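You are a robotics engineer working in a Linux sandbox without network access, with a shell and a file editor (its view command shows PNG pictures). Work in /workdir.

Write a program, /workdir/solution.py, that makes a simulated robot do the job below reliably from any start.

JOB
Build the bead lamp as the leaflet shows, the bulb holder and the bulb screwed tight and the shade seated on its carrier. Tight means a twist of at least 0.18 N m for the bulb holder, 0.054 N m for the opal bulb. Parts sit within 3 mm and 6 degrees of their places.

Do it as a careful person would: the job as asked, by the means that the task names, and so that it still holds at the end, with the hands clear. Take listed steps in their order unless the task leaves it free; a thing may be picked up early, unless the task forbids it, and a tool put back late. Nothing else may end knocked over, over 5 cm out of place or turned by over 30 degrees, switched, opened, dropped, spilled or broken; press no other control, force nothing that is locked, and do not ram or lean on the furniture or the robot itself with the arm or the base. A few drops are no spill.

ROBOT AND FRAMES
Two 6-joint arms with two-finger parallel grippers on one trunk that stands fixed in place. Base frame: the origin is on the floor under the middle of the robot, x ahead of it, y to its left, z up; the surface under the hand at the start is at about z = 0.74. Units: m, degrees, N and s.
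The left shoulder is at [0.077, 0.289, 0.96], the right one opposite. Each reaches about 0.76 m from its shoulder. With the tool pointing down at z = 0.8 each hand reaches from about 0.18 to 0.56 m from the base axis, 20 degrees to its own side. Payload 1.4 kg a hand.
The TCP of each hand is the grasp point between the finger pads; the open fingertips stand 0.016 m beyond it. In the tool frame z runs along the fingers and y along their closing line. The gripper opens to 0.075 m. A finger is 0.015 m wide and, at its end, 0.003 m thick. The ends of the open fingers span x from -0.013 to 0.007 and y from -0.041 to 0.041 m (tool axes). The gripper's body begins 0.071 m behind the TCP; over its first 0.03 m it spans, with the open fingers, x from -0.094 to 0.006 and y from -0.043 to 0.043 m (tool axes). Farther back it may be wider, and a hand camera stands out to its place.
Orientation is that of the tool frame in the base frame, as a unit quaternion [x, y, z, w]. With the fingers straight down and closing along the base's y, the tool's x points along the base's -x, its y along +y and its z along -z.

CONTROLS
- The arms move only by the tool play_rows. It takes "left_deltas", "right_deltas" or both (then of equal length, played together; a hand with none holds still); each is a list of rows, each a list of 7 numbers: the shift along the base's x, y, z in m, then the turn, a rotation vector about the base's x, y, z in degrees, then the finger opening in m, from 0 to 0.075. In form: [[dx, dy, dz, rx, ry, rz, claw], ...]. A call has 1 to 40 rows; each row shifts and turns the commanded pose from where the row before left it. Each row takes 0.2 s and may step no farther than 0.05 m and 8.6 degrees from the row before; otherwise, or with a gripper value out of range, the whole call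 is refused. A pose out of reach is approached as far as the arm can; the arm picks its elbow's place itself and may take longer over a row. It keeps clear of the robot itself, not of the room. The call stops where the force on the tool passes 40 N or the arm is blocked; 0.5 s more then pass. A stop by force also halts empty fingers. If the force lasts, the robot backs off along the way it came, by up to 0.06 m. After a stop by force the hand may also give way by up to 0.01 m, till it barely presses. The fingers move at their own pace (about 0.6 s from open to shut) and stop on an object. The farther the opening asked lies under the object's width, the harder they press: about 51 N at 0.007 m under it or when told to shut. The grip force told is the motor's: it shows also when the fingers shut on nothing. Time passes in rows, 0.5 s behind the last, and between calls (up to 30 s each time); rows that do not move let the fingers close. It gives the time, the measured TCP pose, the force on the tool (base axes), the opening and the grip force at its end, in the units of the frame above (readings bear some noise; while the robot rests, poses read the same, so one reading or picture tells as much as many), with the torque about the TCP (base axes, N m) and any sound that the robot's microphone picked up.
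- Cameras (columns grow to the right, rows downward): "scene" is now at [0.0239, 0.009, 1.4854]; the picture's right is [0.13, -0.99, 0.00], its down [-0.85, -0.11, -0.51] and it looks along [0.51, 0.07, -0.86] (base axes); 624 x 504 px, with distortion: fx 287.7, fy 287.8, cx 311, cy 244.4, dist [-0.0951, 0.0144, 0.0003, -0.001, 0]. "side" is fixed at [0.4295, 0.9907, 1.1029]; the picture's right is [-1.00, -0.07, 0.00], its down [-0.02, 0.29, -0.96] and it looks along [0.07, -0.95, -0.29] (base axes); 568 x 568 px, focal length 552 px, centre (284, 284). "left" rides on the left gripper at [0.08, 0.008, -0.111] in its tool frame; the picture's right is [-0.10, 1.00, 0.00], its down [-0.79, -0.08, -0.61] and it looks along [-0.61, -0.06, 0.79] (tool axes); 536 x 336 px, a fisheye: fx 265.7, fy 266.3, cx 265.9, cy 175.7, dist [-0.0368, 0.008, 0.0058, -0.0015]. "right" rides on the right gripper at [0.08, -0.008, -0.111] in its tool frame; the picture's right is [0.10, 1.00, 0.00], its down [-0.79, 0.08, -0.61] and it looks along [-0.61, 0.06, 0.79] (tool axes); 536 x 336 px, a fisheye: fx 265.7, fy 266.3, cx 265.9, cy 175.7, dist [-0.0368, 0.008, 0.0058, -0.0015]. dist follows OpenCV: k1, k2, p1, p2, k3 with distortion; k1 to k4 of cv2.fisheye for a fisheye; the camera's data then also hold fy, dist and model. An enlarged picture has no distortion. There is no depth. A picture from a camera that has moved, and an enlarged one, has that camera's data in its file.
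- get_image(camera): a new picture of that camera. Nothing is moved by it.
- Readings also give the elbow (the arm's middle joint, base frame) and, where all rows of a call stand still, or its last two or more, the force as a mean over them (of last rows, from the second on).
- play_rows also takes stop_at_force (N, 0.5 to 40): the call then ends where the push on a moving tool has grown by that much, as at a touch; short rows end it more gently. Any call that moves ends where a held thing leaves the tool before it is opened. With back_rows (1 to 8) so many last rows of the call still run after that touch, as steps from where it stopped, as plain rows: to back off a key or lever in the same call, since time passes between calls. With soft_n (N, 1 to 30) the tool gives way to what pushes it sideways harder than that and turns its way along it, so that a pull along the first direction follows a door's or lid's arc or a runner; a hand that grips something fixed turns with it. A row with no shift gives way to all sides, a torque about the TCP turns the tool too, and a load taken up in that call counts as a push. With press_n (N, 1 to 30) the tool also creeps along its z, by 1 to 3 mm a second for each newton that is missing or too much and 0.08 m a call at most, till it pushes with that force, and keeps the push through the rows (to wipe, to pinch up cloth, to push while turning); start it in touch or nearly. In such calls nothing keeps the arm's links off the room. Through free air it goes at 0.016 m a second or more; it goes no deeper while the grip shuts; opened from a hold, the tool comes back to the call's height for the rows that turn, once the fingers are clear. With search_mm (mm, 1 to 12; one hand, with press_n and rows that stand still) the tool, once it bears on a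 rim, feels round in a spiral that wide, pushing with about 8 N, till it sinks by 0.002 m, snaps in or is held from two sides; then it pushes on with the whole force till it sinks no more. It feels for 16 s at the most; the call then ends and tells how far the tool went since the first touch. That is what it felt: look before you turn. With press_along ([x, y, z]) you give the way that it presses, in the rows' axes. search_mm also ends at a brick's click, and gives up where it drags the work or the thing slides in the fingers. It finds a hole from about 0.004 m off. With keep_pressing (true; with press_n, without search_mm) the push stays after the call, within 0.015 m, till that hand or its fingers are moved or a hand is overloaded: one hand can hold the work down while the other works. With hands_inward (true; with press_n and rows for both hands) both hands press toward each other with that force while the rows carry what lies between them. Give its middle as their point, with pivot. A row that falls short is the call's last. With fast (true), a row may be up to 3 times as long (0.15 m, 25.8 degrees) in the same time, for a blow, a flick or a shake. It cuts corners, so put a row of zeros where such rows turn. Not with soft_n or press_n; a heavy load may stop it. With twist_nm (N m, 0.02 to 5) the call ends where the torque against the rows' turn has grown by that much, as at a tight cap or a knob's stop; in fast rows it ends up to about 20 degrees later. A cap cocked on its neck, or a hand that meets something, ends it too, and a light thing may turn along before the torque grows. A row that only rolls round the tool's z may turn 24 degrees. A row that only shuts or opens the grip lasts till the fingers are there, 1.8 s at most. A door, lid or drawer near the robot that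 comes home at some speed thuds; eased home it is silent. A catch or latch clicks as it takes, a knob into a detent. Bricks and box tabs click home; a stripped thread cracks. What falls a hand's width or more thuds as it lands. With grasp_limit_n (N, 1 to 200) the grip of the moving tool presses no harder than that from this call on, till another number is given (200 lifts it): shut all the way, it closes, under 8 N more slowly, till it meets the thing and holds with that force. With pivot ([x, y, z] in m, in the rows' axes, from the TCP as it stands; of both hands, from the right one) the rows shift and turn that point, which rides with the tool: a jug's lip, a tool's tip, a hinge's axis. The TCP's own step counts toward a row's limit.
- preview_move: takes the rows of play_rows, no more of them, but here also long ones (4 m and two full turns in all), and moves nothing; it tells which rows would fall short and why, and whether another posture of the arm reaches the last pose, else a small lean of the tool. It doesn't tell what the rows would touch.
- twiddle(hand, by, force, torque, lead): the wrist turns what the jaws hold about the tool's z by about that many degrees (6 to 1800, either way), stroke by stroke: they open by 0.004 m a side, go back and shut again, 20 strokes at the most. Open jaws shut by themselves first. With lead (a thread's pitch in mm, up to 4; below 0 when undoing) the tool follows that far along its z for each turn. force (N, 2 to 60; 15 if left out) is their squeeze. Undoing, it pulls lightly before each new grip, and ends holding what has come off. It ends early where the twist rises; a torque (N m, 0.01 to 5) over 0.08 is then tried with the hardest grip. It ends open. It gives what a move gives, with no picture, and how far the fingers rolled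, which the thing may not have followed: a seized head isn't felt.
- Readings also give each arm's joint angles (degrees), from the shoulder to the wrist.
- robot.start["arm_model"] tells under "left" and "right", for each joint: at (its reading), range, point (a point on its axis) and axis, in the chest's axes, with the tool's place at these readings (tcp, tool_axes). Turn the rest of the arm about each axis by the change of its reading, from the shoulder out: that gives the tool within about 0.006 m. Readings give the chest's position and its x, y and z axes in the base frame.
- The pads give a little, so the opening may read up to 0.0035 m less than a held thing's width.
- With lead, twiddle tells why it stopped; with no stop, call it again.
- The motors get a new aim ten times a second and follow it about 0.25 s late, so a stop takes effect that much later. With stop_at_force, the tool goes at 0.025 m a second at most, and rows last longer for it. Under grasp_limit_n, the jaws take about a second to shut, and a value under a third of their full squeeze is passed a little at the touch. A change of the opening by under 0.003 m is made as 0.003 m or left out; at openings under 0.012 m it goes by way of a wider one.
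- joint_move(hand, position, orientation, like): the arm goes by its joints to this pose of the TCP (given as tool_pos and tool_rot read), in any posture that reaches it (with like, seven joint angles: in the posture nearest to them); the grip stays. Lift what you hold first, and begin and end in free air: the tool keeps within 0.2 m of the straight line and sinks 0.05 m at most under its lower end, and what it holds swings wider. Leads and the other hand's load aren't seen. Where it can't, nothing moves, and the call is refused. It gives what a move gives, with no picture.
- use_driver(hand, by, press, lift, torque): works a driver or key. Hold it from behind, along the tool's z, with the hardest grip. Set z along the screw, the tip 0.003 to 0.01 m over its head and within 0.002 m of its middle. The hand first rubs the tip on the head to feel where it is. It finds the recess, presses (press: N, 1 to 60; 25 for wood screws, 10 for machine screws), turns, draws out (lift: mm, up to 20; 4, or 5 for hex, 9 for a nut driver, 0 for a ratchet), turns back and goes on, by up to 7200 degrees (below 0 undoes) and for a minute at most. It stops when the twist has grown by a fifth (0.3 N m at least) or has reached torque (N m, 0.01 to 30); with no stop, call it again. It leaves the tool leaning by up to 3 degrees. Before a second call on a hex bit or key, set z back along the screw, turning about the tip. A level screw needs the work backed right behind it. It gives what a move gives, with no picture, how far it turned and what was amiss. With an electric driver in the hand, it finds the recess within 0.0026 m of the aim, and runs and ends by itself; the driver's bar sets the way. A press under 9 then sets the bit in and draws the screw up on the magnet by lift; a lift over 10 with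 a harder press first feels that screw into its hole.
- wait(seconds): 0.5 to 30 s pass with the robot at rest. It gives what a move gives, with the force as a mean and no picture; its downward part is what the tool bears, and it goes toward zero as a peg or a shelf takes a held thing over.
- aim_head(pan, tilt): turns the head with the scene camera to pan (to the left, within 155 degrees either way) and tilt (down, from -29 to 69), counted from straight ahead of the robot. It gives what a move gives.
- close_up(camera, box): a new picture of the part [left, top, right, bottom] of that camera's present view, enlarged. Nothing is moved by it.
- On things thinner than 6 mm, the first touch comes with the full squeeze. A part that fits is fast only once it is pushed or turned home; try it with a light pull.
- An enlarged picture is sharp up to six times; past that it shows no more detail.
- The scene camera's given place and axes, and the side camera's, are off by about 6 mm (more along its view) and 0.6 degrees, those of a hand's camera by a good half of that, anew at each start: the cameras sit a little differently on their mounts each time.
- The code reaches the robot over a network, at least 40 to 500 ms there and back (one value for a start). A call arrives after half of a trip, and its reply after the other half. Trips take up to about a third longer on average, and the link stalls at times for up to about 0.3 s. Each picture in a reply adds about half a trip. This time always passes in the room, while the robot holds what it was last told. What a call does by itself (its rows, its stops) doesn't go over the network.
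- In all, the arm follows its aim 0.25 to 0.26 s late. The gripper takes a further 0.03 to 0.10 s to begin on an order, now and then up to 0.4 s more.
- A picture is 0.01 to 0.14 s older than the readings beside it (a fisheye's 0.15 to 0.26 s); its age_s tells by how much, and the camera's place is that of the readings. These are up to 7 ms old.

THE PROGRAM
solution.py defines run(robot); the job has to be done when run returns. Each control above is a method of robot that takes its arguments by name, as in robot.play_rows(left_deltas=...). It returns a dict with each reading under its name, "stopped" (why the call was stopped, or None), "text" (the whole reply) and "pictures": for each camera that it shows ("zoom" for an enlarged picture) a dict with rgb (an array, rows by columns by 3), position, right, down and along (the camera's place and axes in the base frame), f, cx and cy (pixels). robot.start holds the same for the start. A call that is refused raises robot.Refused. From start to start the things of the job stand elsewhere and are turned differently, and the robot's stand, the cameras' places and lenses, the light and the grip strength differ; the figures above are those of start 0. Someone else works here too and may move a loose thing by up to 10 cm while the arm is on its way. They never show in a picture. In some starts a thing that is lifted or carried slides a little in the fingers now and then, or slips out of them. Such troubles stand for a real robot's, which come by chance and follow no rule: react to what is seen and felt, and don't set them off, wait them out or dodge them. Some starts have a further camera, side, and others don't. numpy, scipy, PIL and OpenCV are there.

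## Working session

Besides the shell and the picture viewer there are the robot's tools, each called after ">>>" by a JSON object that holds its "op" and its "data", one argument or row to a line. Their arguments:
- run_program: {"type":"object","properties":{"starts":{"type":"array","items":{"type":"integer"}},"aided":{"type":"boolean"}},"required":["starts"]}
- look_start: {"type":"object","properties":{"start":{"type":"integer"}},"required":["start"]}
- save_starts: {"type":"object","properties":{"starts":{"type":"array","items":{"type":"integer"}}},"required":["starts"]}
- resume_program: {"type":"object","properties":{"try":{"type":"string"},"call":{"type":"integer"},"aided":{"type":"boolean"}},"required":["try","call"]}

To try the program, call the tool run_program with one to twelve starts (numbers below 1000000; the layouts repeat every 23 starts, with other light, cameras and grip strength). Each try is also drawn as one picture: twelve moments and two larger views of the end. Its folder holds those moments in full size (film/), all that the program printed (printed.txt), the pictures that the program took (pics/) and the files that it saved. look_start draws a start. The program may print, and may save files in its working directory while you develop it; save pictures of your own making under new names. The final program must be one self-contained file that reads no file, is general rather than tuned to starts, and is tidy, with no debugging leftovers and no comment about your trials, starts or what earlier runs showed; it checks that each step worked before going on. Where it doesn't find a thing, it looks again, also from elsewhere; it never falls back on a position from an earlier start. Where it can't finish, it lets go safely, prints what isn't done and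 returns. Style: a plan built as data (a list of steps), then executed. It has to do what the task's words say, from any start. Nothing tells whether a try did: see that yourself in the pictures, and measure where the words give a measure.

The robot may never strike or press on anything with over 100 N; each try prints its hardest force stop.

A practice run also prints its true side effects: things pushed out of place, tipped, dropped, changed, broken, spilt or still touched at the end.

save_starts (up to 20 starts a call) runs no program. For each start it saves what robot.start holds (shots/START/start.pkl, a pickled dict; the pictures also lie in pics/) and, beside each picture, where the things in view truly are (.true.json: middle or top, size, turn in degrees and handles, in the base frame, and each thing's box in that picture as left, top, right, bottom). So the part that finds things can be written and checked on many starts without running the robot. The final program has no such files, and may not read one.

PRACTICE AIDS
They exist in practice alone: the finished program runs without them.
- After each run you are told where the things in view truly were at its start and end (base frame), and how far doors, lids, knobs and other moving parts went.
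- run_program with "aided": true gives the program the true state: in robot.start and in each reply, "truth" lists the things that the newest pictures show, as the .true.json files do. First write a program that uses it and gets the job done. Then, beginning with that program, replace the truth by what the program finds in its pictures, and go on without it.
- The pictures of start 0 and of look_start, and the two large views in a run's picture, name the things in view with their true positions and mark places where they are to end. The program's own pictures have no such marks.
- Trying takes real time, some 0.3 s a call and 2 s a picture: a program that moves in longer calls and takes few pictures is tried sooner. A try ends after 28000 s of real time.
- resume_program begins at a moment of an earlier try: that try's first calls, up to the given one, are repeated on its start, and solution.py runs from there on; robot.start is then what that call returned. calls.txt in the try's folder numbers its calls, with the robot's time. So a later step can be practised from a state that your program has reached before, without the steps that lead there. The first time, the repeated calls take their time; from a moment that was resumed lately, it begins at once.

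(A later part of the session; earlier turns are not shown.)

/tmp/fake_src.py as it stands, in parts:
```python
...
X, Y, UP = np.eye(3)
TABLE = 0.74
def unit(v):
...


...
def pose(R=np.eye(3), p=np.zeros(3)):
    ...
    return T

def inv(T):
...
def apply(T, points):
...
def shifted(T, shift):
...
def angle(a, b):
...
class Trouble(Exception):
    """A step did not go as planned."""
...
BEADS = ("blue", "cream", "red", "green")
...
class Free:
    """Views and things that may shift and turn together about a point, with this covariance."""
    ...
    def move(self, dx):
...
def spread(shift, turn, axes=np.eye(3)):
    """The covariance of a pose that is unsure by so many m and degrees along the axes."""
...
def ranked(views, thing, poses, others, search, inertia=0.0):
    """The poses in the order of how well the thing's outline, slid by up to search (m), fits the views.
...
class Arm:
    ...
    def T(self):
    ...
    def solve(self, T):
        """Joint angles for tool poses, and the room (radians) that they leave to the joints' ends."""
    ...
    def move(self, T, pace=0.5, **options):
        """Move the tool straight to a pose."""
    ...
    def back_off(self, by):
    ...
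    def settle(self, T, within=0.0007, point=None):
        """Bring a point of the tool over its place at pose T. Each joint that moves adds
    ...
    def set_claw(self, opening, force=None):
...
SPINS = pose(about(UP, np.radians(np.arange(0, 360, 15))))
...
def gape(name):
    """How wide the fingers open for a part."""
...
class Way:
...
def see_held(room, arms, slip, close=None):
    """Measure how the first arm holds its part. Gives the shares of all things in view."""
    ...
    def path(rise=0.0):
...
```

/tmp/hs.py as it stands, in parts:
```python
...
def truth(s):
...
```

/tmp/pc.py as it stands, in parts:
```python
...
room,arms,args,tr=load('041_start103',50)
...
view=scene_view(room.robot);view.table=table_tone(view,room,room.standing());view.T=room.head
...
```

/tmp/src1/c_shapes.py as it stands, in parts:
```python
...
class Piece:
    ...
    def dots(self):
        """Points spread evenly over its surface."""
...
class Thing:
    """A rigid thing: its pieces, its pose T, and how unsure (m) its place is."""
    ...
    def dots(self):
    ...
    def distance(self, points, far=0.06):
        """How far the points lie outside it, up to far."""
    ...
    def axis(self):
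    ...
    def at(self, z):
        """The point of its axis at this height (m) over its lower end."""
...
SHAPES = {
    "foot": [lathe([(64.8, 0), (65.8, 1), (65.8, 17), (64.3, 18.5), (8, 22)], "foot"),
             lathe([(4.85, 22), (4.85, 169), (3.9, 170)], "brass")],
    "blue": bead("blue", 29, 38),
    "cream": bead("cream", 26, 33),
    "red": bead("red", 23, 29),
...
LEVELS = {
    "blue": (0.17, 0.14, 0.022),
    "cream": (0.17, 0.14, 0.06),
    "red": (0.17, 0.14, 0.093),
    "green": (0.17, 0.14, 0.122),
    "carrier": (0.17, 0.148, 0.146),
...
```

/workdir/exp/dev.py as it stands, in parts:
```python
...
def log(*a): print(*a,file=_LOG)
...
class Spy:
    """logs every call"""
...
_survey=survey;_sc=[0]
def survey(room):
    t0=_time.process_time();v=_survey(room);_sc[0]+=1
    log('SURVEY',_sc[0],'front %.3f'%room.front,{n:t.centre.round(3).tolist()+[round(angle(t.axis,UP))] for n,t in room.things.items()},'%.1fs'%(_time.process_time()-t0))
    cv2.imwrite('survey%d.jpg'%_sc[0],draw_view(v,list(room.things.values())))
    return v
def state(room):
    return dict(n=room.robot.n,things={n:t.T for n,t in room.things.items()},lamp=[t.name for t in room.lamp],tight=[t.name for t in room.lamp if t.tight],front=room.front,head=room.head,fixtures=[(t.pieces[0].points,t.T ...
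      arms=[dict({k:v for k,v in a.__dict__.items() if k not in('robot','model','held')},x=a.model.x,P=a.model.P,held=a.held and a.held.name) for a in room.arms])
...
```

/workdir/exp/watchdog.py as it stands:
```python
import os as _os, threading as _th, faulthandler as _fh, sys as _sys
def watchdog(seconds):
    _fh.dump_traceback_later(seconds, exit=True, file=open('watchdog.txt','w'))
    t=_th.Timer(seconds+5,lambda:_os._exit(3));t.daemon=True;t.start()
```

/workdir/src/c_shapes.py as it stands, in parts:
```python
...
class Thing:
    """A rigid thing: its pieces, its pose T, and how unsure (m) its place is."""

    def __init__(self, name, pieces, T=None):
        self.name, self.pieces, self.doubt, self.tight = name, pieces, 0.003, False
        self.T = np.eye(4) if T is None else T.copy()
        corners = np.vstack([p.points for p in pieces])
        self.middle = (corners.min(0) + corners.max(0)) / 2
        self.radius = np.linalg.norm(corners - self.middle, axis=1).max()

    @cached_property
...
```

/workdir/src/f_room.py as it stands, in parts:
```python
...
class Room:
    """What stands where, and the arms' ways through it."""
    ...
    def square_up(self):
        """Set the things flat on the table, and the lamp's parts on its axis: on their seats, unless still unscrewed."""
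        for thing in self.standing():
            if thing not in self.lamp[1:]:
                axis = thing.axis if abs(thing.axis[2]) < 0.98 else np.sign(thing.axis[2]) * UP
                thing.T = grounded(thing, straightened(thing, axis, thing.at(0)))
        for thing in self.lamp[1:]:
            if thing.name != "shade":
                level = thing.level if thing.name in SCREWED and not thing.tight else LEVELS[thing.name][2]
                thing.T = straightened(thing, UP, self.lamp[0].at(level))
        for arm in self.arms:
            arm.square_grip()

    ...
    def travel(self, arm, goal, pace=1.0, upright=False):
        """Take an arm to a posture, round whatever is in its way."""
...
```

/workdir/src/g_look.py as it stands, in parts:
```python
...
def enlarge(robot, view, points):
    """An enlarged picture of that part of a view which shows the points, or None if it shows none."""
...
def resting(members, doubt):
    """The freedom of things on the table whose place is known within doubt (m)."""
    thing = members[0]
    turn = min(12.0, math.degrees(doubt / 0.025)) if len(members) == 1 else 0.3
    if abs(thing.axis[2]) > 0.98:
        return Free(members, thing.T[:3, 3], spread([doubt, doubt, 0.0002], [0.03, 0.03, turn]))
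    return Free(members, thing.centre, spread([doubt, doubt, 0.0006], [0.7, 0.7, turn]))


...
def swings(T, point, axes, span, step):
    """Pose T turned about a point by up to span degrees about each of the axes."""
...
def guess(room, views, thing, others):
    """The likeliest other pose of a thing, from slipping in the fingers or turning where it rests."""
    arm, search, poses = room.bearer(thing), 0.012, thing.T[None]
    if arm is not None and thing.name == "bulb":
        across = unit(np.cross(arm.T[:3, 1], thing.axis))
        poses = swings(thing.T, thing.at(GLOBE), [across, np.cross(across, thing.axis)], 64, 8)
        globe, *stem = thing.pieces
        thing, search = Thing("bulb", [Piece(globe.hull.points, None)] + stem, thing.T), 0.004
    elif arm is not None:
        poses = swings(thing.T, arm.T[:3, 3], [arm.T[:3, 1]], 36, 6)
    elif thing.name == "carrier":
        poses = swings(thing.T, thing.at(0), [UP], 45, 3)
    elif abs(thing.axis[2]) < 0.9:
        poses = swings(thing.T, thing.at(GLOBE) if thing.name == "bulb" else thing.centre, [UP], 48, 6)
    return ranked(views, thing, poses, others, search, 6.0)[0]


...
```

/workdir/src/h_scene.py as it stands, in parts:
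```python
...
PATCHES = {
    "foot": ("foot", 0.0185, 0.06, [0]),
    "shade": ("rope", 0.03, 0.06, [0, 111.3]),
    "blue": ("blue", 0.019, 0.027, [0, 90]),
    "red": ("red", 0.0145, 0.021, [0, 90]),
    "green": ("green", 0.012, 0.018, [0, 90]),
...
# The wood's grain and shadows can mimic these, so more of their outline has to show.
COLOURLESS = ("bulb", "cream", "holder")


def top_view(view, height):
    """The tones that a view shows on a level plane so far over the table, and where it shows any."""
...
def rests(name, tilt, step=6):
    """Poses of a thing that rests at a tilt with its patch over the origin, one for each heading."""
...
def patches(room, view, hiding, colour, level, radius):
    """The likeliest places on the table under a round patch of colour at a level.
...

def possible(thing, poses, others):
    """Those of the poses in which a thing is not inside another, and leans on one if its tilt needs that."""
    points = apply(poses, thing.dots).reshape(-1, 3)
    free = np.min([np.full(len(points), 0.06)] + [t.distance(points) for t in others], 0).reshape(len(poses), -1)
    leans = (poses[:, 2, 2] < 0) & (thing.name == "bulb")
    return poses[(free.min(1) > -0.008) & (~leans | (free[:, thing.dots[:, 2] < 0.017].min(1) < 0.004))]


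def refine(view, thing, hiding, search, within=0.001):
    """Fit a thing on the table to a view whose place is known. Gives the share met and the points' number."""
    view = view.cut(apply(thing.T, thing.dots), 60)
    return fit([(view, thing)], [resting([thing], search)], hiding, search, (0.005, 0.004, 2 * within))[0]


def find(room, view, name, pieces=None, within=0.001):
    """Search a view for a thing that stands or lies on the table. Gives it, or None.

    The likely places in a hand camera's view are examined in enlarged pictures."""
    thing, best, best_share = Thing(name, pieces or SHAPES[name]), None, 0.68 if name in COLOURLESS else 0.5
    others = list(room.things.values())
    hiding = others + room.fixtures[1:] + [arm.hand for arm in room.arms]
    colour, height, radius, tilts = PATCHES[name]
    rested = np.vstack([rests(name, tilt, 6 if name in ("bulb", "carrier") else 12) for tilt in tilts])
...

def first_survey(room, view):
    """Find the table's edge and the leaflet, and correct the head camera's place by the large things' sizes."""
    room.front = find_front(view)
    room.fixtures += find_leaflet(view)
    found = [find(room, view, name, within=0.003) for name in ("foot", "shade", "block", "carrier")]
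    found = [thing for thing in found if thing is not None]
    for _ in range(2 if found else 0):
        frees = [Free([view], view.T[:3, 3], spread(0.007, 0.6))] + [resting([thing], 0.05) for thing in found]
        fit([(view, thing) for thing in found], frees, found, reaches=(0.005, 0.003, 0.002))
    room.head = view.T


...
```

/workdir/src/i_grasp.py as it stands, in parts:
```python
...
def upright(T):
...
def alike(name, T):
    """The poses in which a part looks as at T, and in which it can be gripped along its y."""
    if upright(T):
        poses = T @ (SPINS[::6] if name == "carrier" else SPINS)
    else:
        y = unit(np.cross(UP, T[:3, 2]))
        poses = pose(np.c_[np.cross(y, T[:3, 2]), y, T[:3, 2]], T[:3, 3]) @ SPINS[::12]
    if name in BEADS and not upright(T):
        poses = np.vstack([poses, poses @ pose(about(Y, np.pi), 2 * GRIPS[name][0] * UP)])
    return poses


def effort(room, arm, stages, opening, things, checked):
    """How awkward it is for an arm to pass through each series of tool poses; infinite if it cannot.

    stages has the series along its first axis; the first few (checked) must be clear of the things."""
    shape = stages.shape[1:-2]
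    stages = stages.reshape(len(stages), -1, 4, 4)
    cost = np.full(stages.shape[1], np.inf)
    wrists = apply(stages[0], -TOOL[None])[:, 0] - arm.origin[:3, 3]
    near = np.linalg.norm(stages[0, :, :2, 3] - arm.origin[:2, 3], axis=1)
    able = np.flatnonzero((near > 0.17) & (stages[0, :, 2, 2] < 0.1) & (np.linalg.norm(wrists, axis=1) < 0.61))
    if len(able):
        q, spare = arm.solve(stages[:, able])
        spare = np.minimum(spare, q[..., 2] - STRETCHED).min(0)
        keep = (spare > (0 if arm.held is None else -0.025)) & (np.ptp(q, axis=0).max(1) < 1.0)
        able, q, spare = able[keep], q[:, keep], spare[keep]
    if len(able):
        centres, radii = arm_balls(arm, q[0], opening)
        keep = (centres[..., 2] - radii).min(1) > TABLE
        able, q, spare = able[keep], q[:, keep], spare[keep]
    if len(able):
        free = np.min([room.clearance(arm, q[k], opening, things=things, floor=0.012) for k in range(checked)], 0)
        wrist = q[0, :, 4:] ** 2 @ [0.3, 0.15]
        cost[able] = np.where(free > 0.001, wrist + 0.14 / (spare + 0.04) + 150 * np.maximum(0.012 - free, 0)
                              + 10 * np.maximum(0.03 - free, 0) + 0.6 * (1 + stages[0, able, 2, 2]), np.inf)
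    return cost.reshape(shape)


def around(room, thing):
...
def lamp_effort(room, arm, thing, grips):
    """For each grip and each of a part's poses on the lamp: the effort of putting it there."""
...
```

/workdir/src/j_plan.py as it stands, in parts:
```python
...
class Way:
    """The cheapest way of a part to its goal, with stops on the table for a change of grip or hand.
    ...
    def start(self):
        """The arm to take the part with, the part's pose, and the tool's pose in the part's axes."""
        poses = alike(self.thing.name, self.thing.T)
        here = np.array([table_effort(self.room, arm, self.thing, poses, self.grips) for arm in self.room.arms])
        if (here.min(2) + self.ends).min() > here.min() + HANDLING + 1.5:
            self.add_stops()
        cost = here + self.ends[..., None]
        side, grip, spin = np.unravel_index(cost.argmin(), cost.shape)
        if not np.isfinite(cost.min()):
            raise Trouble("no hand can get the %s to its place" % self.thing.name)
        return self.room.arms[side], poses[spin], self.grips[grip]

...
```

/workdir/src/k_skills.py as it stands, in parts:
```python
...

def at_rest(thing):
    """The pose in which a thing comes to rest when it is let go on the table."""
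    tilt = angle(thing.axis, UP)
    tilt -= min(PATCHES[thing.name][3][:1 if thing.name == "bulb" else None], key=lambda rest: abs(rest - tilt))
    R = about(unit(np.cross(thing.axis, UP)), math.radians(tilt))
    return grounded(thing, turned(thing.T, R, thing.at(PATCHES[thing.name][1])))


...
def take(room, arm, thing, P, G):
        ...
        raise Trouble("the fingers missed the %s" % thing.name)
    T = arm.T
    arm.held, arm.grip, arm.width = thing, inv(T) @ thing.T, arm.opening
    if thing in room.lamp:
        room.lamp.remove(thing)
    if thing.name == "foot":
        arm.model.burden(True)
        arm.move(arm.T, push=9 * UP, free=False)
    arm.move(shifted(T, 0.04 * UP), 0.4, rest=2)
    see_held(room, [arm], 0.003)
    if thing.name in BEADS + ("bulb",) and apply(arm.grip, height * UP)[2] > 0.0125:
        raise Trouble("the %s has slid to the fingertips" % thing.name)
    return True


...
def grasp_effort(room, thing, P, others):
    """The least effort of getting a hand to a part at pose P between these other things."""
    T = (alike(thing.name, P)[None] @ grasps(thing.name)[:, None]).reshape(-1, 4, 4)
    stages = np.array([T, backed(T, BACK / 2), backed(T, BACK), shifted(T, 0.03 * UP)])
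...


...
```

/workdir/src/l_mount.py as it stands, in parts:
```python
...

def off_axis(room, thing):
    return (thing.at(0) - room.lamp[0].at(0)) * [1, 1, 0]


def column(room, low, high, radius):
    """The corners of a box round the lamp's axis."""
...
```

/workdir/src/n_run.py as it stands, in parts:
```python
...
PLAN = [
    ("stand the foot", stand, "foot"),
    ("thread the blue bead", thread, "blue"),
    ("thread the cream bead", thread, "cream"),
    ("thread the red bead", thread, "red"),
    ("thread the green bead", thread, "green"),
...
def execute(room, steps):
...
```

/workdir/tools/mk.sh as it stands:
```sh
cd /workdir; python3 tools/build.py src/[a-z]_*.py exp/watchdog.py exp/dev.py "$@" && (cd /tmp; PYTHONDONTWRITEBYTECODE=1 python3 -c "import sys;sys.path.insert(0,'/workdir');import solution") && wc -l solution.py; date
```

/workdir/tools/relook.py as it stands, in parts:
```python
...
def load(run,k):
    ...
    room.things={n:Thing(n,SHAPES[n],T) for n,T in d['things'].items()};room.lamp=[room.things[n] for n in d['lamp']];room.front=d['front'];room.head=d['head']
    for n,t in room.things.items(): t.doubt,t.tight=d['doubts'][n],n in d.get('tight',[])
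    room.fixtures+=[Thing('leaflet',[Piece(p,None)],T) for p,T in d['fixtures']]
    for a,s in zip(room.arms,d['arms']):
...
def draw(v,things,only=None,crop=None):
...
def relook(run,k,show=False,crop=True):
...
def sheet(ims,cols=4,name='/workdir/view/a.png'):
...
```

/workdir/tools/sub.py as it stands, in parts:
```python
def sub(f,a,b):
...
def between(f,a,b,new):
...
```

View /workdir/view/a.png

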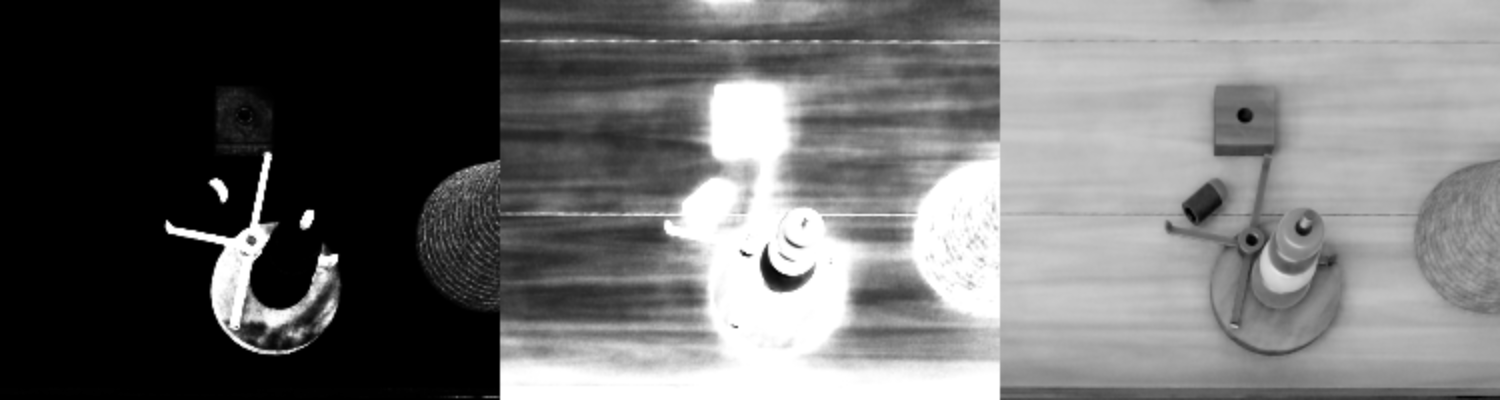

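```bash
cd /workdir; python3 - <<'EOF'
import sys;sys.path.insert(0,'tools')
from sub import *
sub('src/c_shapes.py','''    """A rigid thing: its pieces, its pose T, and how unsure (m) its place is."""
''','''    """A rigid thing: its pieces, its pose T, and how unsure (m) its place is. A perched one has fallen on another."""
''')
sub('src/c_shapes.py','''        self.name, self.pieces, self.doubt, self.tight = name, pieces, 0.003, False
''','''        self.name, self.pieces, self.doubt, self.tight, self.perched = name, pieces, 0.003, False, False
''')
sub('src/f_room.py','''            if thing not in self.lamp[1:]:
''','''            if thing not in self.lamp[1:] and not thing.perched:
''')
sub('src/g_look.py','''    if abs(thing.axis[2]) > 0.98:
''','''    if thing.perched:
        return Free(members, thing.centre, spread(doubt, turn))
    if abs(thing.axis[2]) > 0.98:
''')
sub('src/g_look.py','swings(thing.T, thing.at(0), [UP], 45, 3)','swings(thing.T, thing.at(0), [thing.axis], 45, 3)')
sub('src/h_scene.py','''COLOURLESS = ("bulb", "cream", "holder")
''','''COLOURLESS = ("bulb", "cream", "holder")
# About so high (m) lies a part that has fallen on the foot's disc, on the block or across a small part.
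PERCH = 0.02
''')
between('src/h_scene.py','def possible(','def refine(','''def possible(thing, poses, others):
    """Those of the poses in which a thing is not inside another, and leans on one if its tilt or height needs that."""
    points = apply(poses, thing.dots).reshape(-1, 3)
    free = np.min([np.full(len(points), 0.06)] + [t.distance(points) for t in others], 0).reshape(len(poses), -1)
    leans = (poses[:, 2, 2] < 0) & (thing.name == "bulb") | thing.perched
    depth = PERCH if thing.perched and thing.radius > 0.06 else 0.008
    return poses[(free.min(1) > -depth) & (~leans | (free[:, thing.dots[:, 2] < 0.017].min(1) < 0.006))]


''')
between('src/h_scene.py','def find(room','def first_survey(','''def candidates(room, view, thing, hiding):
    """For each place where a thing may be, the likeliest first: whether it would be perched, and its poses there."""
    colour, height, radius, tilts = PATCHES[thing.name]
    rested = np.vstack([rests(thing.name, tilt, 6 if thing.name in ("bulb", "carrier") else 12) for tilt in tilts])
    for rise in (0.0, PERCH) if thing.name in LEVELS and room.head is not None else (0.0,):
        places = patches(room, view, hiding, colour, apply(rested[0], height * UP)[2] + rise, radius)
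        if thing.name == "cream" or thing.name == "carrier" and rise:
            top = TABLE + rise + 2 * thing.middle[2] - 0.0015
            places = np.vstack([patches(room, view, hiding, "hole", top, 0.0055), places])
        for place in places:
            yield rise > 0, shifted(rested, place + rise * UP)


def find(room, view, name, pieces=None, within=0.001):
    """Search a view for a thing that stands or lies on the table. Gives it, or None.

    The likely places in a hand camera's view are examined in enlarged pictures."""
    thing, best, best_share = Thing(name, pieces or SHAPES[name]), None, 0.68 if name in COLOURLESS else 0.5
    others = list(room.things.values())
    hiding = others + room.fixtures[1:] + [arm.hand for arm in room.arms]
    search = 0.008 + 0.3 * PATCHES[name][2]
    for thing.perched, rested in candidates(room, view, thing, hiding):
        poses, results = possible(thing, rested, others), []
        if not len(poses):
            continue
        close = view if view.name == "scene" else enlarge(room.robot, view, apply(poses, thing.dots).reshape(-1, 3))
        for thing.T in [poses[0], *ranked([close], thing, poses, hiding, search)[:3]]:
            usual = abs(thing.T[2, 2] - rested[0, 2, 2]) < 0.1
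            share, count = refine(close, thing, hiding, search, within)
            score = (share - 0.5 + 0.08 * usual) * count if count else -np.inf
            results.append((score, share - 2 / max(count, 1), thing.T))
        _, share, thing.T = max(results, key=lambda result: result[0])
        if share - 0.05 * thing.perched > best_share:
            best, best_share = copy.copy(thing), share + 0.08
        if share > 0.73:
            break
    return best


''')
sub('src/i_grasp.py','''    if upright(T):
        poses = T @''','''    if upright(T) or name == "carrier":
        poses = T @''')
sub('src/i_grasp.py','''def effort(room''','''def lying(thing, T):
    """The poses in which a part at T can be taken. The fingertips may graze what it is perched on."""
    return alike(thing.name, shifted(T, 0.004 * thing.perched * UP))


def effort(room''')
sub('src/j_plan.py','poses = alike(self.thing.name, self.thing.T)','poses = lying(self.thing, self.thing.T)')
sub('src/k_skills.py','T = (alike(thing.name, P)[None]','T = (lying(thing, P)[None]')
sub('src/k_skills.py','''    arm.move(shifted(T, 0.04 * UP), 0.4, rest=2)
''','''    lift = 0.04 * UP + (0.015 * unit(off_axis(room, thing)) if thing.perched and room.lamp else 0)
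    thing.perched = False
    arm.move(shifted(T, lift), 0.4, rest=2)
''')
sub('src/l_mount.py','''def off_axis(room, thing):
    return (thing.at(0) - room.lamp[0].at(0)) * [1, 1, 0]


''','')
sub('src/k_skills.py','''def at_rest(thing):''','''def off_axis(room, thing):
    return (thing.at(0) - room.lamp[0].at(0)) * [1, 1, 0]


def at_rest(thing):''')
sub('exp/dev.py',"[round(angle(t.axis,UP))] for n,t in room.things.items()},","[round(angle(t.axis,UP))]+['P']*t.perched for n,t in room.things.items() if t not in room.lamp[1:]},")
sub('exp/dev.py',"    t0=_time.process_time();v=_survey(room);_sc[0]+=1\n","""    t0=_time.process_time();st=_pk.loads(_pk.dumps(state(room)));v=_survey(room);_sc[0]+=1
    _pk.dump(dict(st,truth=room.robot.truth,rgb=v.rgb,T=v.T,f=v.f,centre=v.centre,table=v.table),open('survey%d.pkl'%_sc[0],'wb'))
    log('TRUTH',{n:t['centre']+[t.get('tilt')] for n,t in room.robot.truth.items() if n=='foot' or n not in room.things or room.things[n] not in room.lamp})
""")
sub('exp/dev.py',"tight=[t.name for t in room.lamp if t.tight],","tight=[t.name for t in room.lamp if t.tight],perched=[t.name for t in room.things.values() if t.perched],")
sub('tools/relook.py',"t.doubt,t.tight=d['doubts'][n],n in d.get('tight',[])","t.doubt,t.tight,t.perched=d['doubts'][n],n in d.get('tight',[]),n in d.get('perched',[])")
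EOF
cat >> /tmp/pc.py <<'EOF'
_ref=refine
def ref(view,thing,*a):
    r=_ref(view,thing,*a);print(thing.perched,thing.centre,'tilt %.1f'%angle(thing.axis,UP),r);return r
relook.refine=ref
t0=time.time();t=find(room,view,'carrier');print(t.perched,t.centre,time.time()-t0);room.things['carrier']=t
print(grasp_effort(room,t,t.T,around(room,t)))
w=Way(room,t,lambda arm,grips:lamp_effort(room,arm,t,grips));a,P,G=w.start();print(a.side,P@G)
sheet([draw(view,list(room.things.values()),t,t)],1)
EOF
rm -f view/a.png; python3 /tmp/pc.py 2>&1 | tail -50
```

```text
[ WARN:0@1.162] global loadsave.cpp:1063 imwrite_ Unsupported depth image for selected encoder is fallbacked to CV_8U.
[0.337, -0.085, 0.77] [0.299, -0.113, 0.825] [ 0.295 -0.12   0.825]
[[ 0.334 -0.092  0.   ]
 [ 0.312 -0.168  0.   ]
 [ 0.386 -0.058  0.   ]
 [ 0.266 -0.096  0.   ]
 [ 0.284 -0.084  0.   ]]
[[ 0.664  0.25   0.   ]
 [ 0.276 -0.1    0.   ]
 [ 0.334 -0.09   0.   ]
 [ 0.388 -0.058  0.   ]
 [ 0.658  0.25   0.   ]]
False [ 0.358 -0.019  0.748] tilt 0.0 (0.1746031746031746, 126)
False [ 0.359 -0.012  0.748] tilt 0.0 (0.19402985074626866, 134)
False [ 0.358 -0.019  0.748] tilt 0.0 (0.1746031746031746, 126)
False [ 0.35  -0.007  0.748] tilt 0.0 (0.051094890510948905, 137)
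False [ 0.422 -0.101  0.748] tilt 0.0 (0.06593406593406594, 91)
False [ 0.422 -0.101  0.748] tilt 0.0 (0.06593406593406594, 91)
False [ 0.423 -0.101  0.748] tilt 0.0 (0.07407407407407407, 81)
False [ 0.423 -0.101  0.748] tilt 0.0 (0.07407407407407407, 81)
False [0.731 0.762 0.748] tilt 0.0 (0.017094017094017096, 117)
False [0.726 0.748 0.748] tilt 0.0 (0.05172413793103448, 116)
False [0.735 0.748 0.748] tilt 0.0 (0.07964601769911504, 113)
False [0.734 0.748 0.748] tilt 0.0 (0.0603448275862069, 116)
False [ 0.353 -0.054  0.748] tilt 0.0 (0.1326530612244898, 98)
False [ 0.358 -0.054  0.748] tilt 0.0 (0.10101010101010101, 99)
False [ 0.353 -0.054  0.748] tilt 0.0 (0.1326530612244898, 98)
False [ 0.346 -0.047  0.748] tilt 0.0 (0.14, 100)
False [0.55  0.763 0.748] tilt 0.0 (0.09230769230769231, 130)
False [0.55  0.763 0.748] tilt 0.0 (0.09230769230769231, 130)
False [0.543 0.749 0.748] tilt 0.0 (0.03076923076923077, 130)
False [0.561 0.763 0.748] tilt 0.0 (0.11538461538461539, 130)
True [ 0.319 -0.1    0.768] tilt 6.4 (0.19791666666666666, 96)
True [ 0.333 -0.091  0.769] tilt 0.3 (0.9387755102040817, 98)
True [ 0.325 -0.094  0.773] tilt 9.6 (0.29457364341085274, 129)
True [ 0.321 -0.1    0.77 ] tilt 2.5 (0.2358490566037736, 106)
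True [ 0.333 -0.091  0.769] 2.4430603981018066
1.770715589944812
left [[-0.743 -0.557 -0.373  0.336]
 [-0.497  0.831 -0.251 -0.089]
 [ 0.45  -0.002 -0.893  0.785]
 [ 0.     0.     0.     1.   ]]
```

```bash
cd /workdir; cat > exp/drops.py <<'EOF'
TRIES=10
_cw=call_watcher;DROPS={};RNG=[None]
def call_watcher(room,arm,T,crossed=None):
    thing=arm.held;rng=RNG[0]
    if DROPS.get(thing.name,0)>0 and crossed is None:
        DROPS[thing.name]-=1
        for _ in range(60):
            a=rng.uniform(0,6.283);way=np.array([math.cos(a),math.sin(a),0])
            if thing.name in('carrier','shade'):
                G=shifted(T,way*(rng.uniform(0.02,0.16) if thing.name=='carrier' else rng.uniform(0.06,0.17)))
                if G[0,3]<room.front+0.1: continue
            else:
                r=0.059 if thing.name!='blue' else rng.uniform(0.04,0.052)
                if r<0.031+thing.pieces[0].points[:,0].max() and thing.name!='blue': r=0.031+thing.pieces[0].points[:,0].max()
                G=pose(p=room.lamp[0].at(0.026)+r*way)@SPINS[rng.integers(24)]@inv(arm.grip)
            if np.isfinite(effort(room,arm,np.array([G,shifted(G,0.03*UP)])[:,None],gape(thing.name),around(room,thing),2)[0]): break
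        else: return _cw(room,arm,T,crossed)
        if thing.name in('carrier','shade'): room.travel(arm,arm.solve(G)[0])
        else:
            room.travel(arm,arm.solve(shifted(G,0.03*UP))[0]);see_held(room,[arm],0.003);arm.move(G,0.2,rest=2);arm.settle(G,0.0015)
        arm.held=None;arm.set_claw(gape(thing.name));arm.back_off(0.04);del room.things[thing.name]
        raise Trouble('test drop of the '+thing.name)
    return _cw(room,arm,T,crossed)
def run(robot):
    watchdog(2900)
    rng=RNG[0]=np.random.default_rng(int(abs(sum(robot.start['left_tool_pos']))*1e6+robot.start['pictures']['scene']['rgb'].sum()))
    DROPS.update({'carrier':4,'shade':2,BEADS[rng.integers(4)]:1,'holder':int(rng.integers(2))})
    execute(Room(Spy(robot)),PLAN)
EOF
sh tools/mk.sh exp/drops.py; cat tools/fake.py | head -60
```

```text
2542 solution.py
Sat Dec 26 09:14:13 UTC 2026
"""Kinematic dry run of the whole plan on stored layouts."""
import sys,os,time,pickle,traceback;sys.path.insert(0,'/workdir/tools')
os.environ['OMP_NUM_THREADS']='1';os.environ['OPENBLAS_NUM_THREADS']='1'
import glob,re
import numpy as np
src='\n'.join(re.sub(r'^from [a-z]_\w+ import \*\n','',open(f).read(),flags=re.M) for f in sorted(glob.glob('/workdir/src/[a-z]_*.py')))
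open('/tmp/fake_src.py','w').write(src);exec(compile(src,'/tmp/fake_src.py','exec'))
FRICTION*=1e-3;STIFFNESS*=1e6
out=[]
class Fake:
    Refused=KeyError
    def __init__(s):
        s.start=pickle.load(open('/workdir/shots/0/start.pkl','rb'));s.t=0;s.calls=0;s.width=0.03;s.open={'left':.075,'right':.075};s.turned=0;s.worst=1
    def play_rows(s,grasp_limit_n=None,**k):
        (key,rows),=k.items();side=key[:-7];arm=[a for a in s.room.arms if a.side==side][0];T=arm.reading.copy()
        for r in rows: T=pose(rot(np.radians(r[3:6]))@T[:3,:3],T[:3,3]+r[:3])
        s.t+=0.2*len(rows)+0.8;s.calls+=1
        s.open[side]=rows[-1][6] or s.width
        m=0.07
        if s.screwing is not None and rows[-1][6]==0 and arm.held is None:
            th=s.screwing;th.T=shifted(th.T,UP*THREADS[th.name][2]*sum(r[5] for r in rows)/360)
            if th.level<LEVELS[th.name][2]: th.T[2,3]=TABLE+LEVELS[th.name][2];m=0.5
        return {'stopped':None,'text':'',side+'_tool_rot':Rotation.from_matrix(T[:3,:3]).as_quat(),side+'_tool_pos':T[:3,3],side+'_opening':s.open[side],side+'_moment':[0,0,m]}
    screwing=None
def look(room,arms,*a,**k):
    room.square_up();room.robot.t+=0.7*len(arms);room.robot.pics+=len(arms)
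    for a in arms: a.carry()
    return {t:1.0 for t in room.things.values()}
def survey(room):
    for a in room.arms:
        if a.held is None: room.park(a)
_take,_stroke,_cw,_lower,_bs=take,stroke,call_watcher,lower,best_stroke
def take(room,arm,thing,P,G):
    room.robot.width=GRIPS[thing.name][2];room.robot.screwing=None
    out.append('%s%s%d'%(thing.name[:3],arm.side[0].upper(),angle((P@G)[:3,2],-UP)));return _take(room,arm,thing,P,G)
def best_stroke(room,thing):
    r=_bs(room,thing);room.robot.screwing=thing;room.robot.width=GRIPS[thing.name][2];out.append('[%s%d/%d]'%(r[0].side[0].upper(),r[2]*STEP,angle(r[1][:3,2],-UP)));return r
def call_watcher(room,arm,*a):
    r=_cw(room,arm,*a);out[-1]+='>%d'%angle(arm.T[:3,2],-UP)+('' if len(r)>1 else '!');return r
def lower(room,arm):
    _lower(room,arm);out[-1]+='_%d'%(1000*(arm.held.level-LEVELS[arm.held.name][2]))
_rake=rake
def rake(room,t,sh):
    out.append('RAKE');_rake(room,t,sh);room.things[t.name]=t;out.append(str(t.centre[:2].round(2)))
def make(s):
    f=Fake();f.pics=0;room=f.room=Room(f)
    for a in room.arms: a.model.x*=0;a.motors=a.command=PARKED[a.side];a.reading=a.origin@chain(a.motors)[0]
    Ts,room.front,fx=pickle.load(open('/workdir/shots/layout%d.pkl'%s,'rb'))
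    room.things={n:Thing(n,SHAPES[n],T) for n,T in Ts.items()};room.fixtures+=[Thing('leaflet',[Piece(p,None)],T) for p,T in fx]
    return room
if __name__=='__main__':
  for s in map(int,sys.argv[1:]):
    t0=time.time();out.clear();room=make(s);f=room.robot
    for words,action,name in PLAN:
        try:
            action(room,within_reach(room,name))
            if name=='foot': out.append(str(room.lamp[0].T[:2,3].round(2)))
        except Trouble as e:
            out.append('TROUBLE(%s: %s)'%(name,e))
            if os.environ.get('TB'): traceback.print_exc()
```

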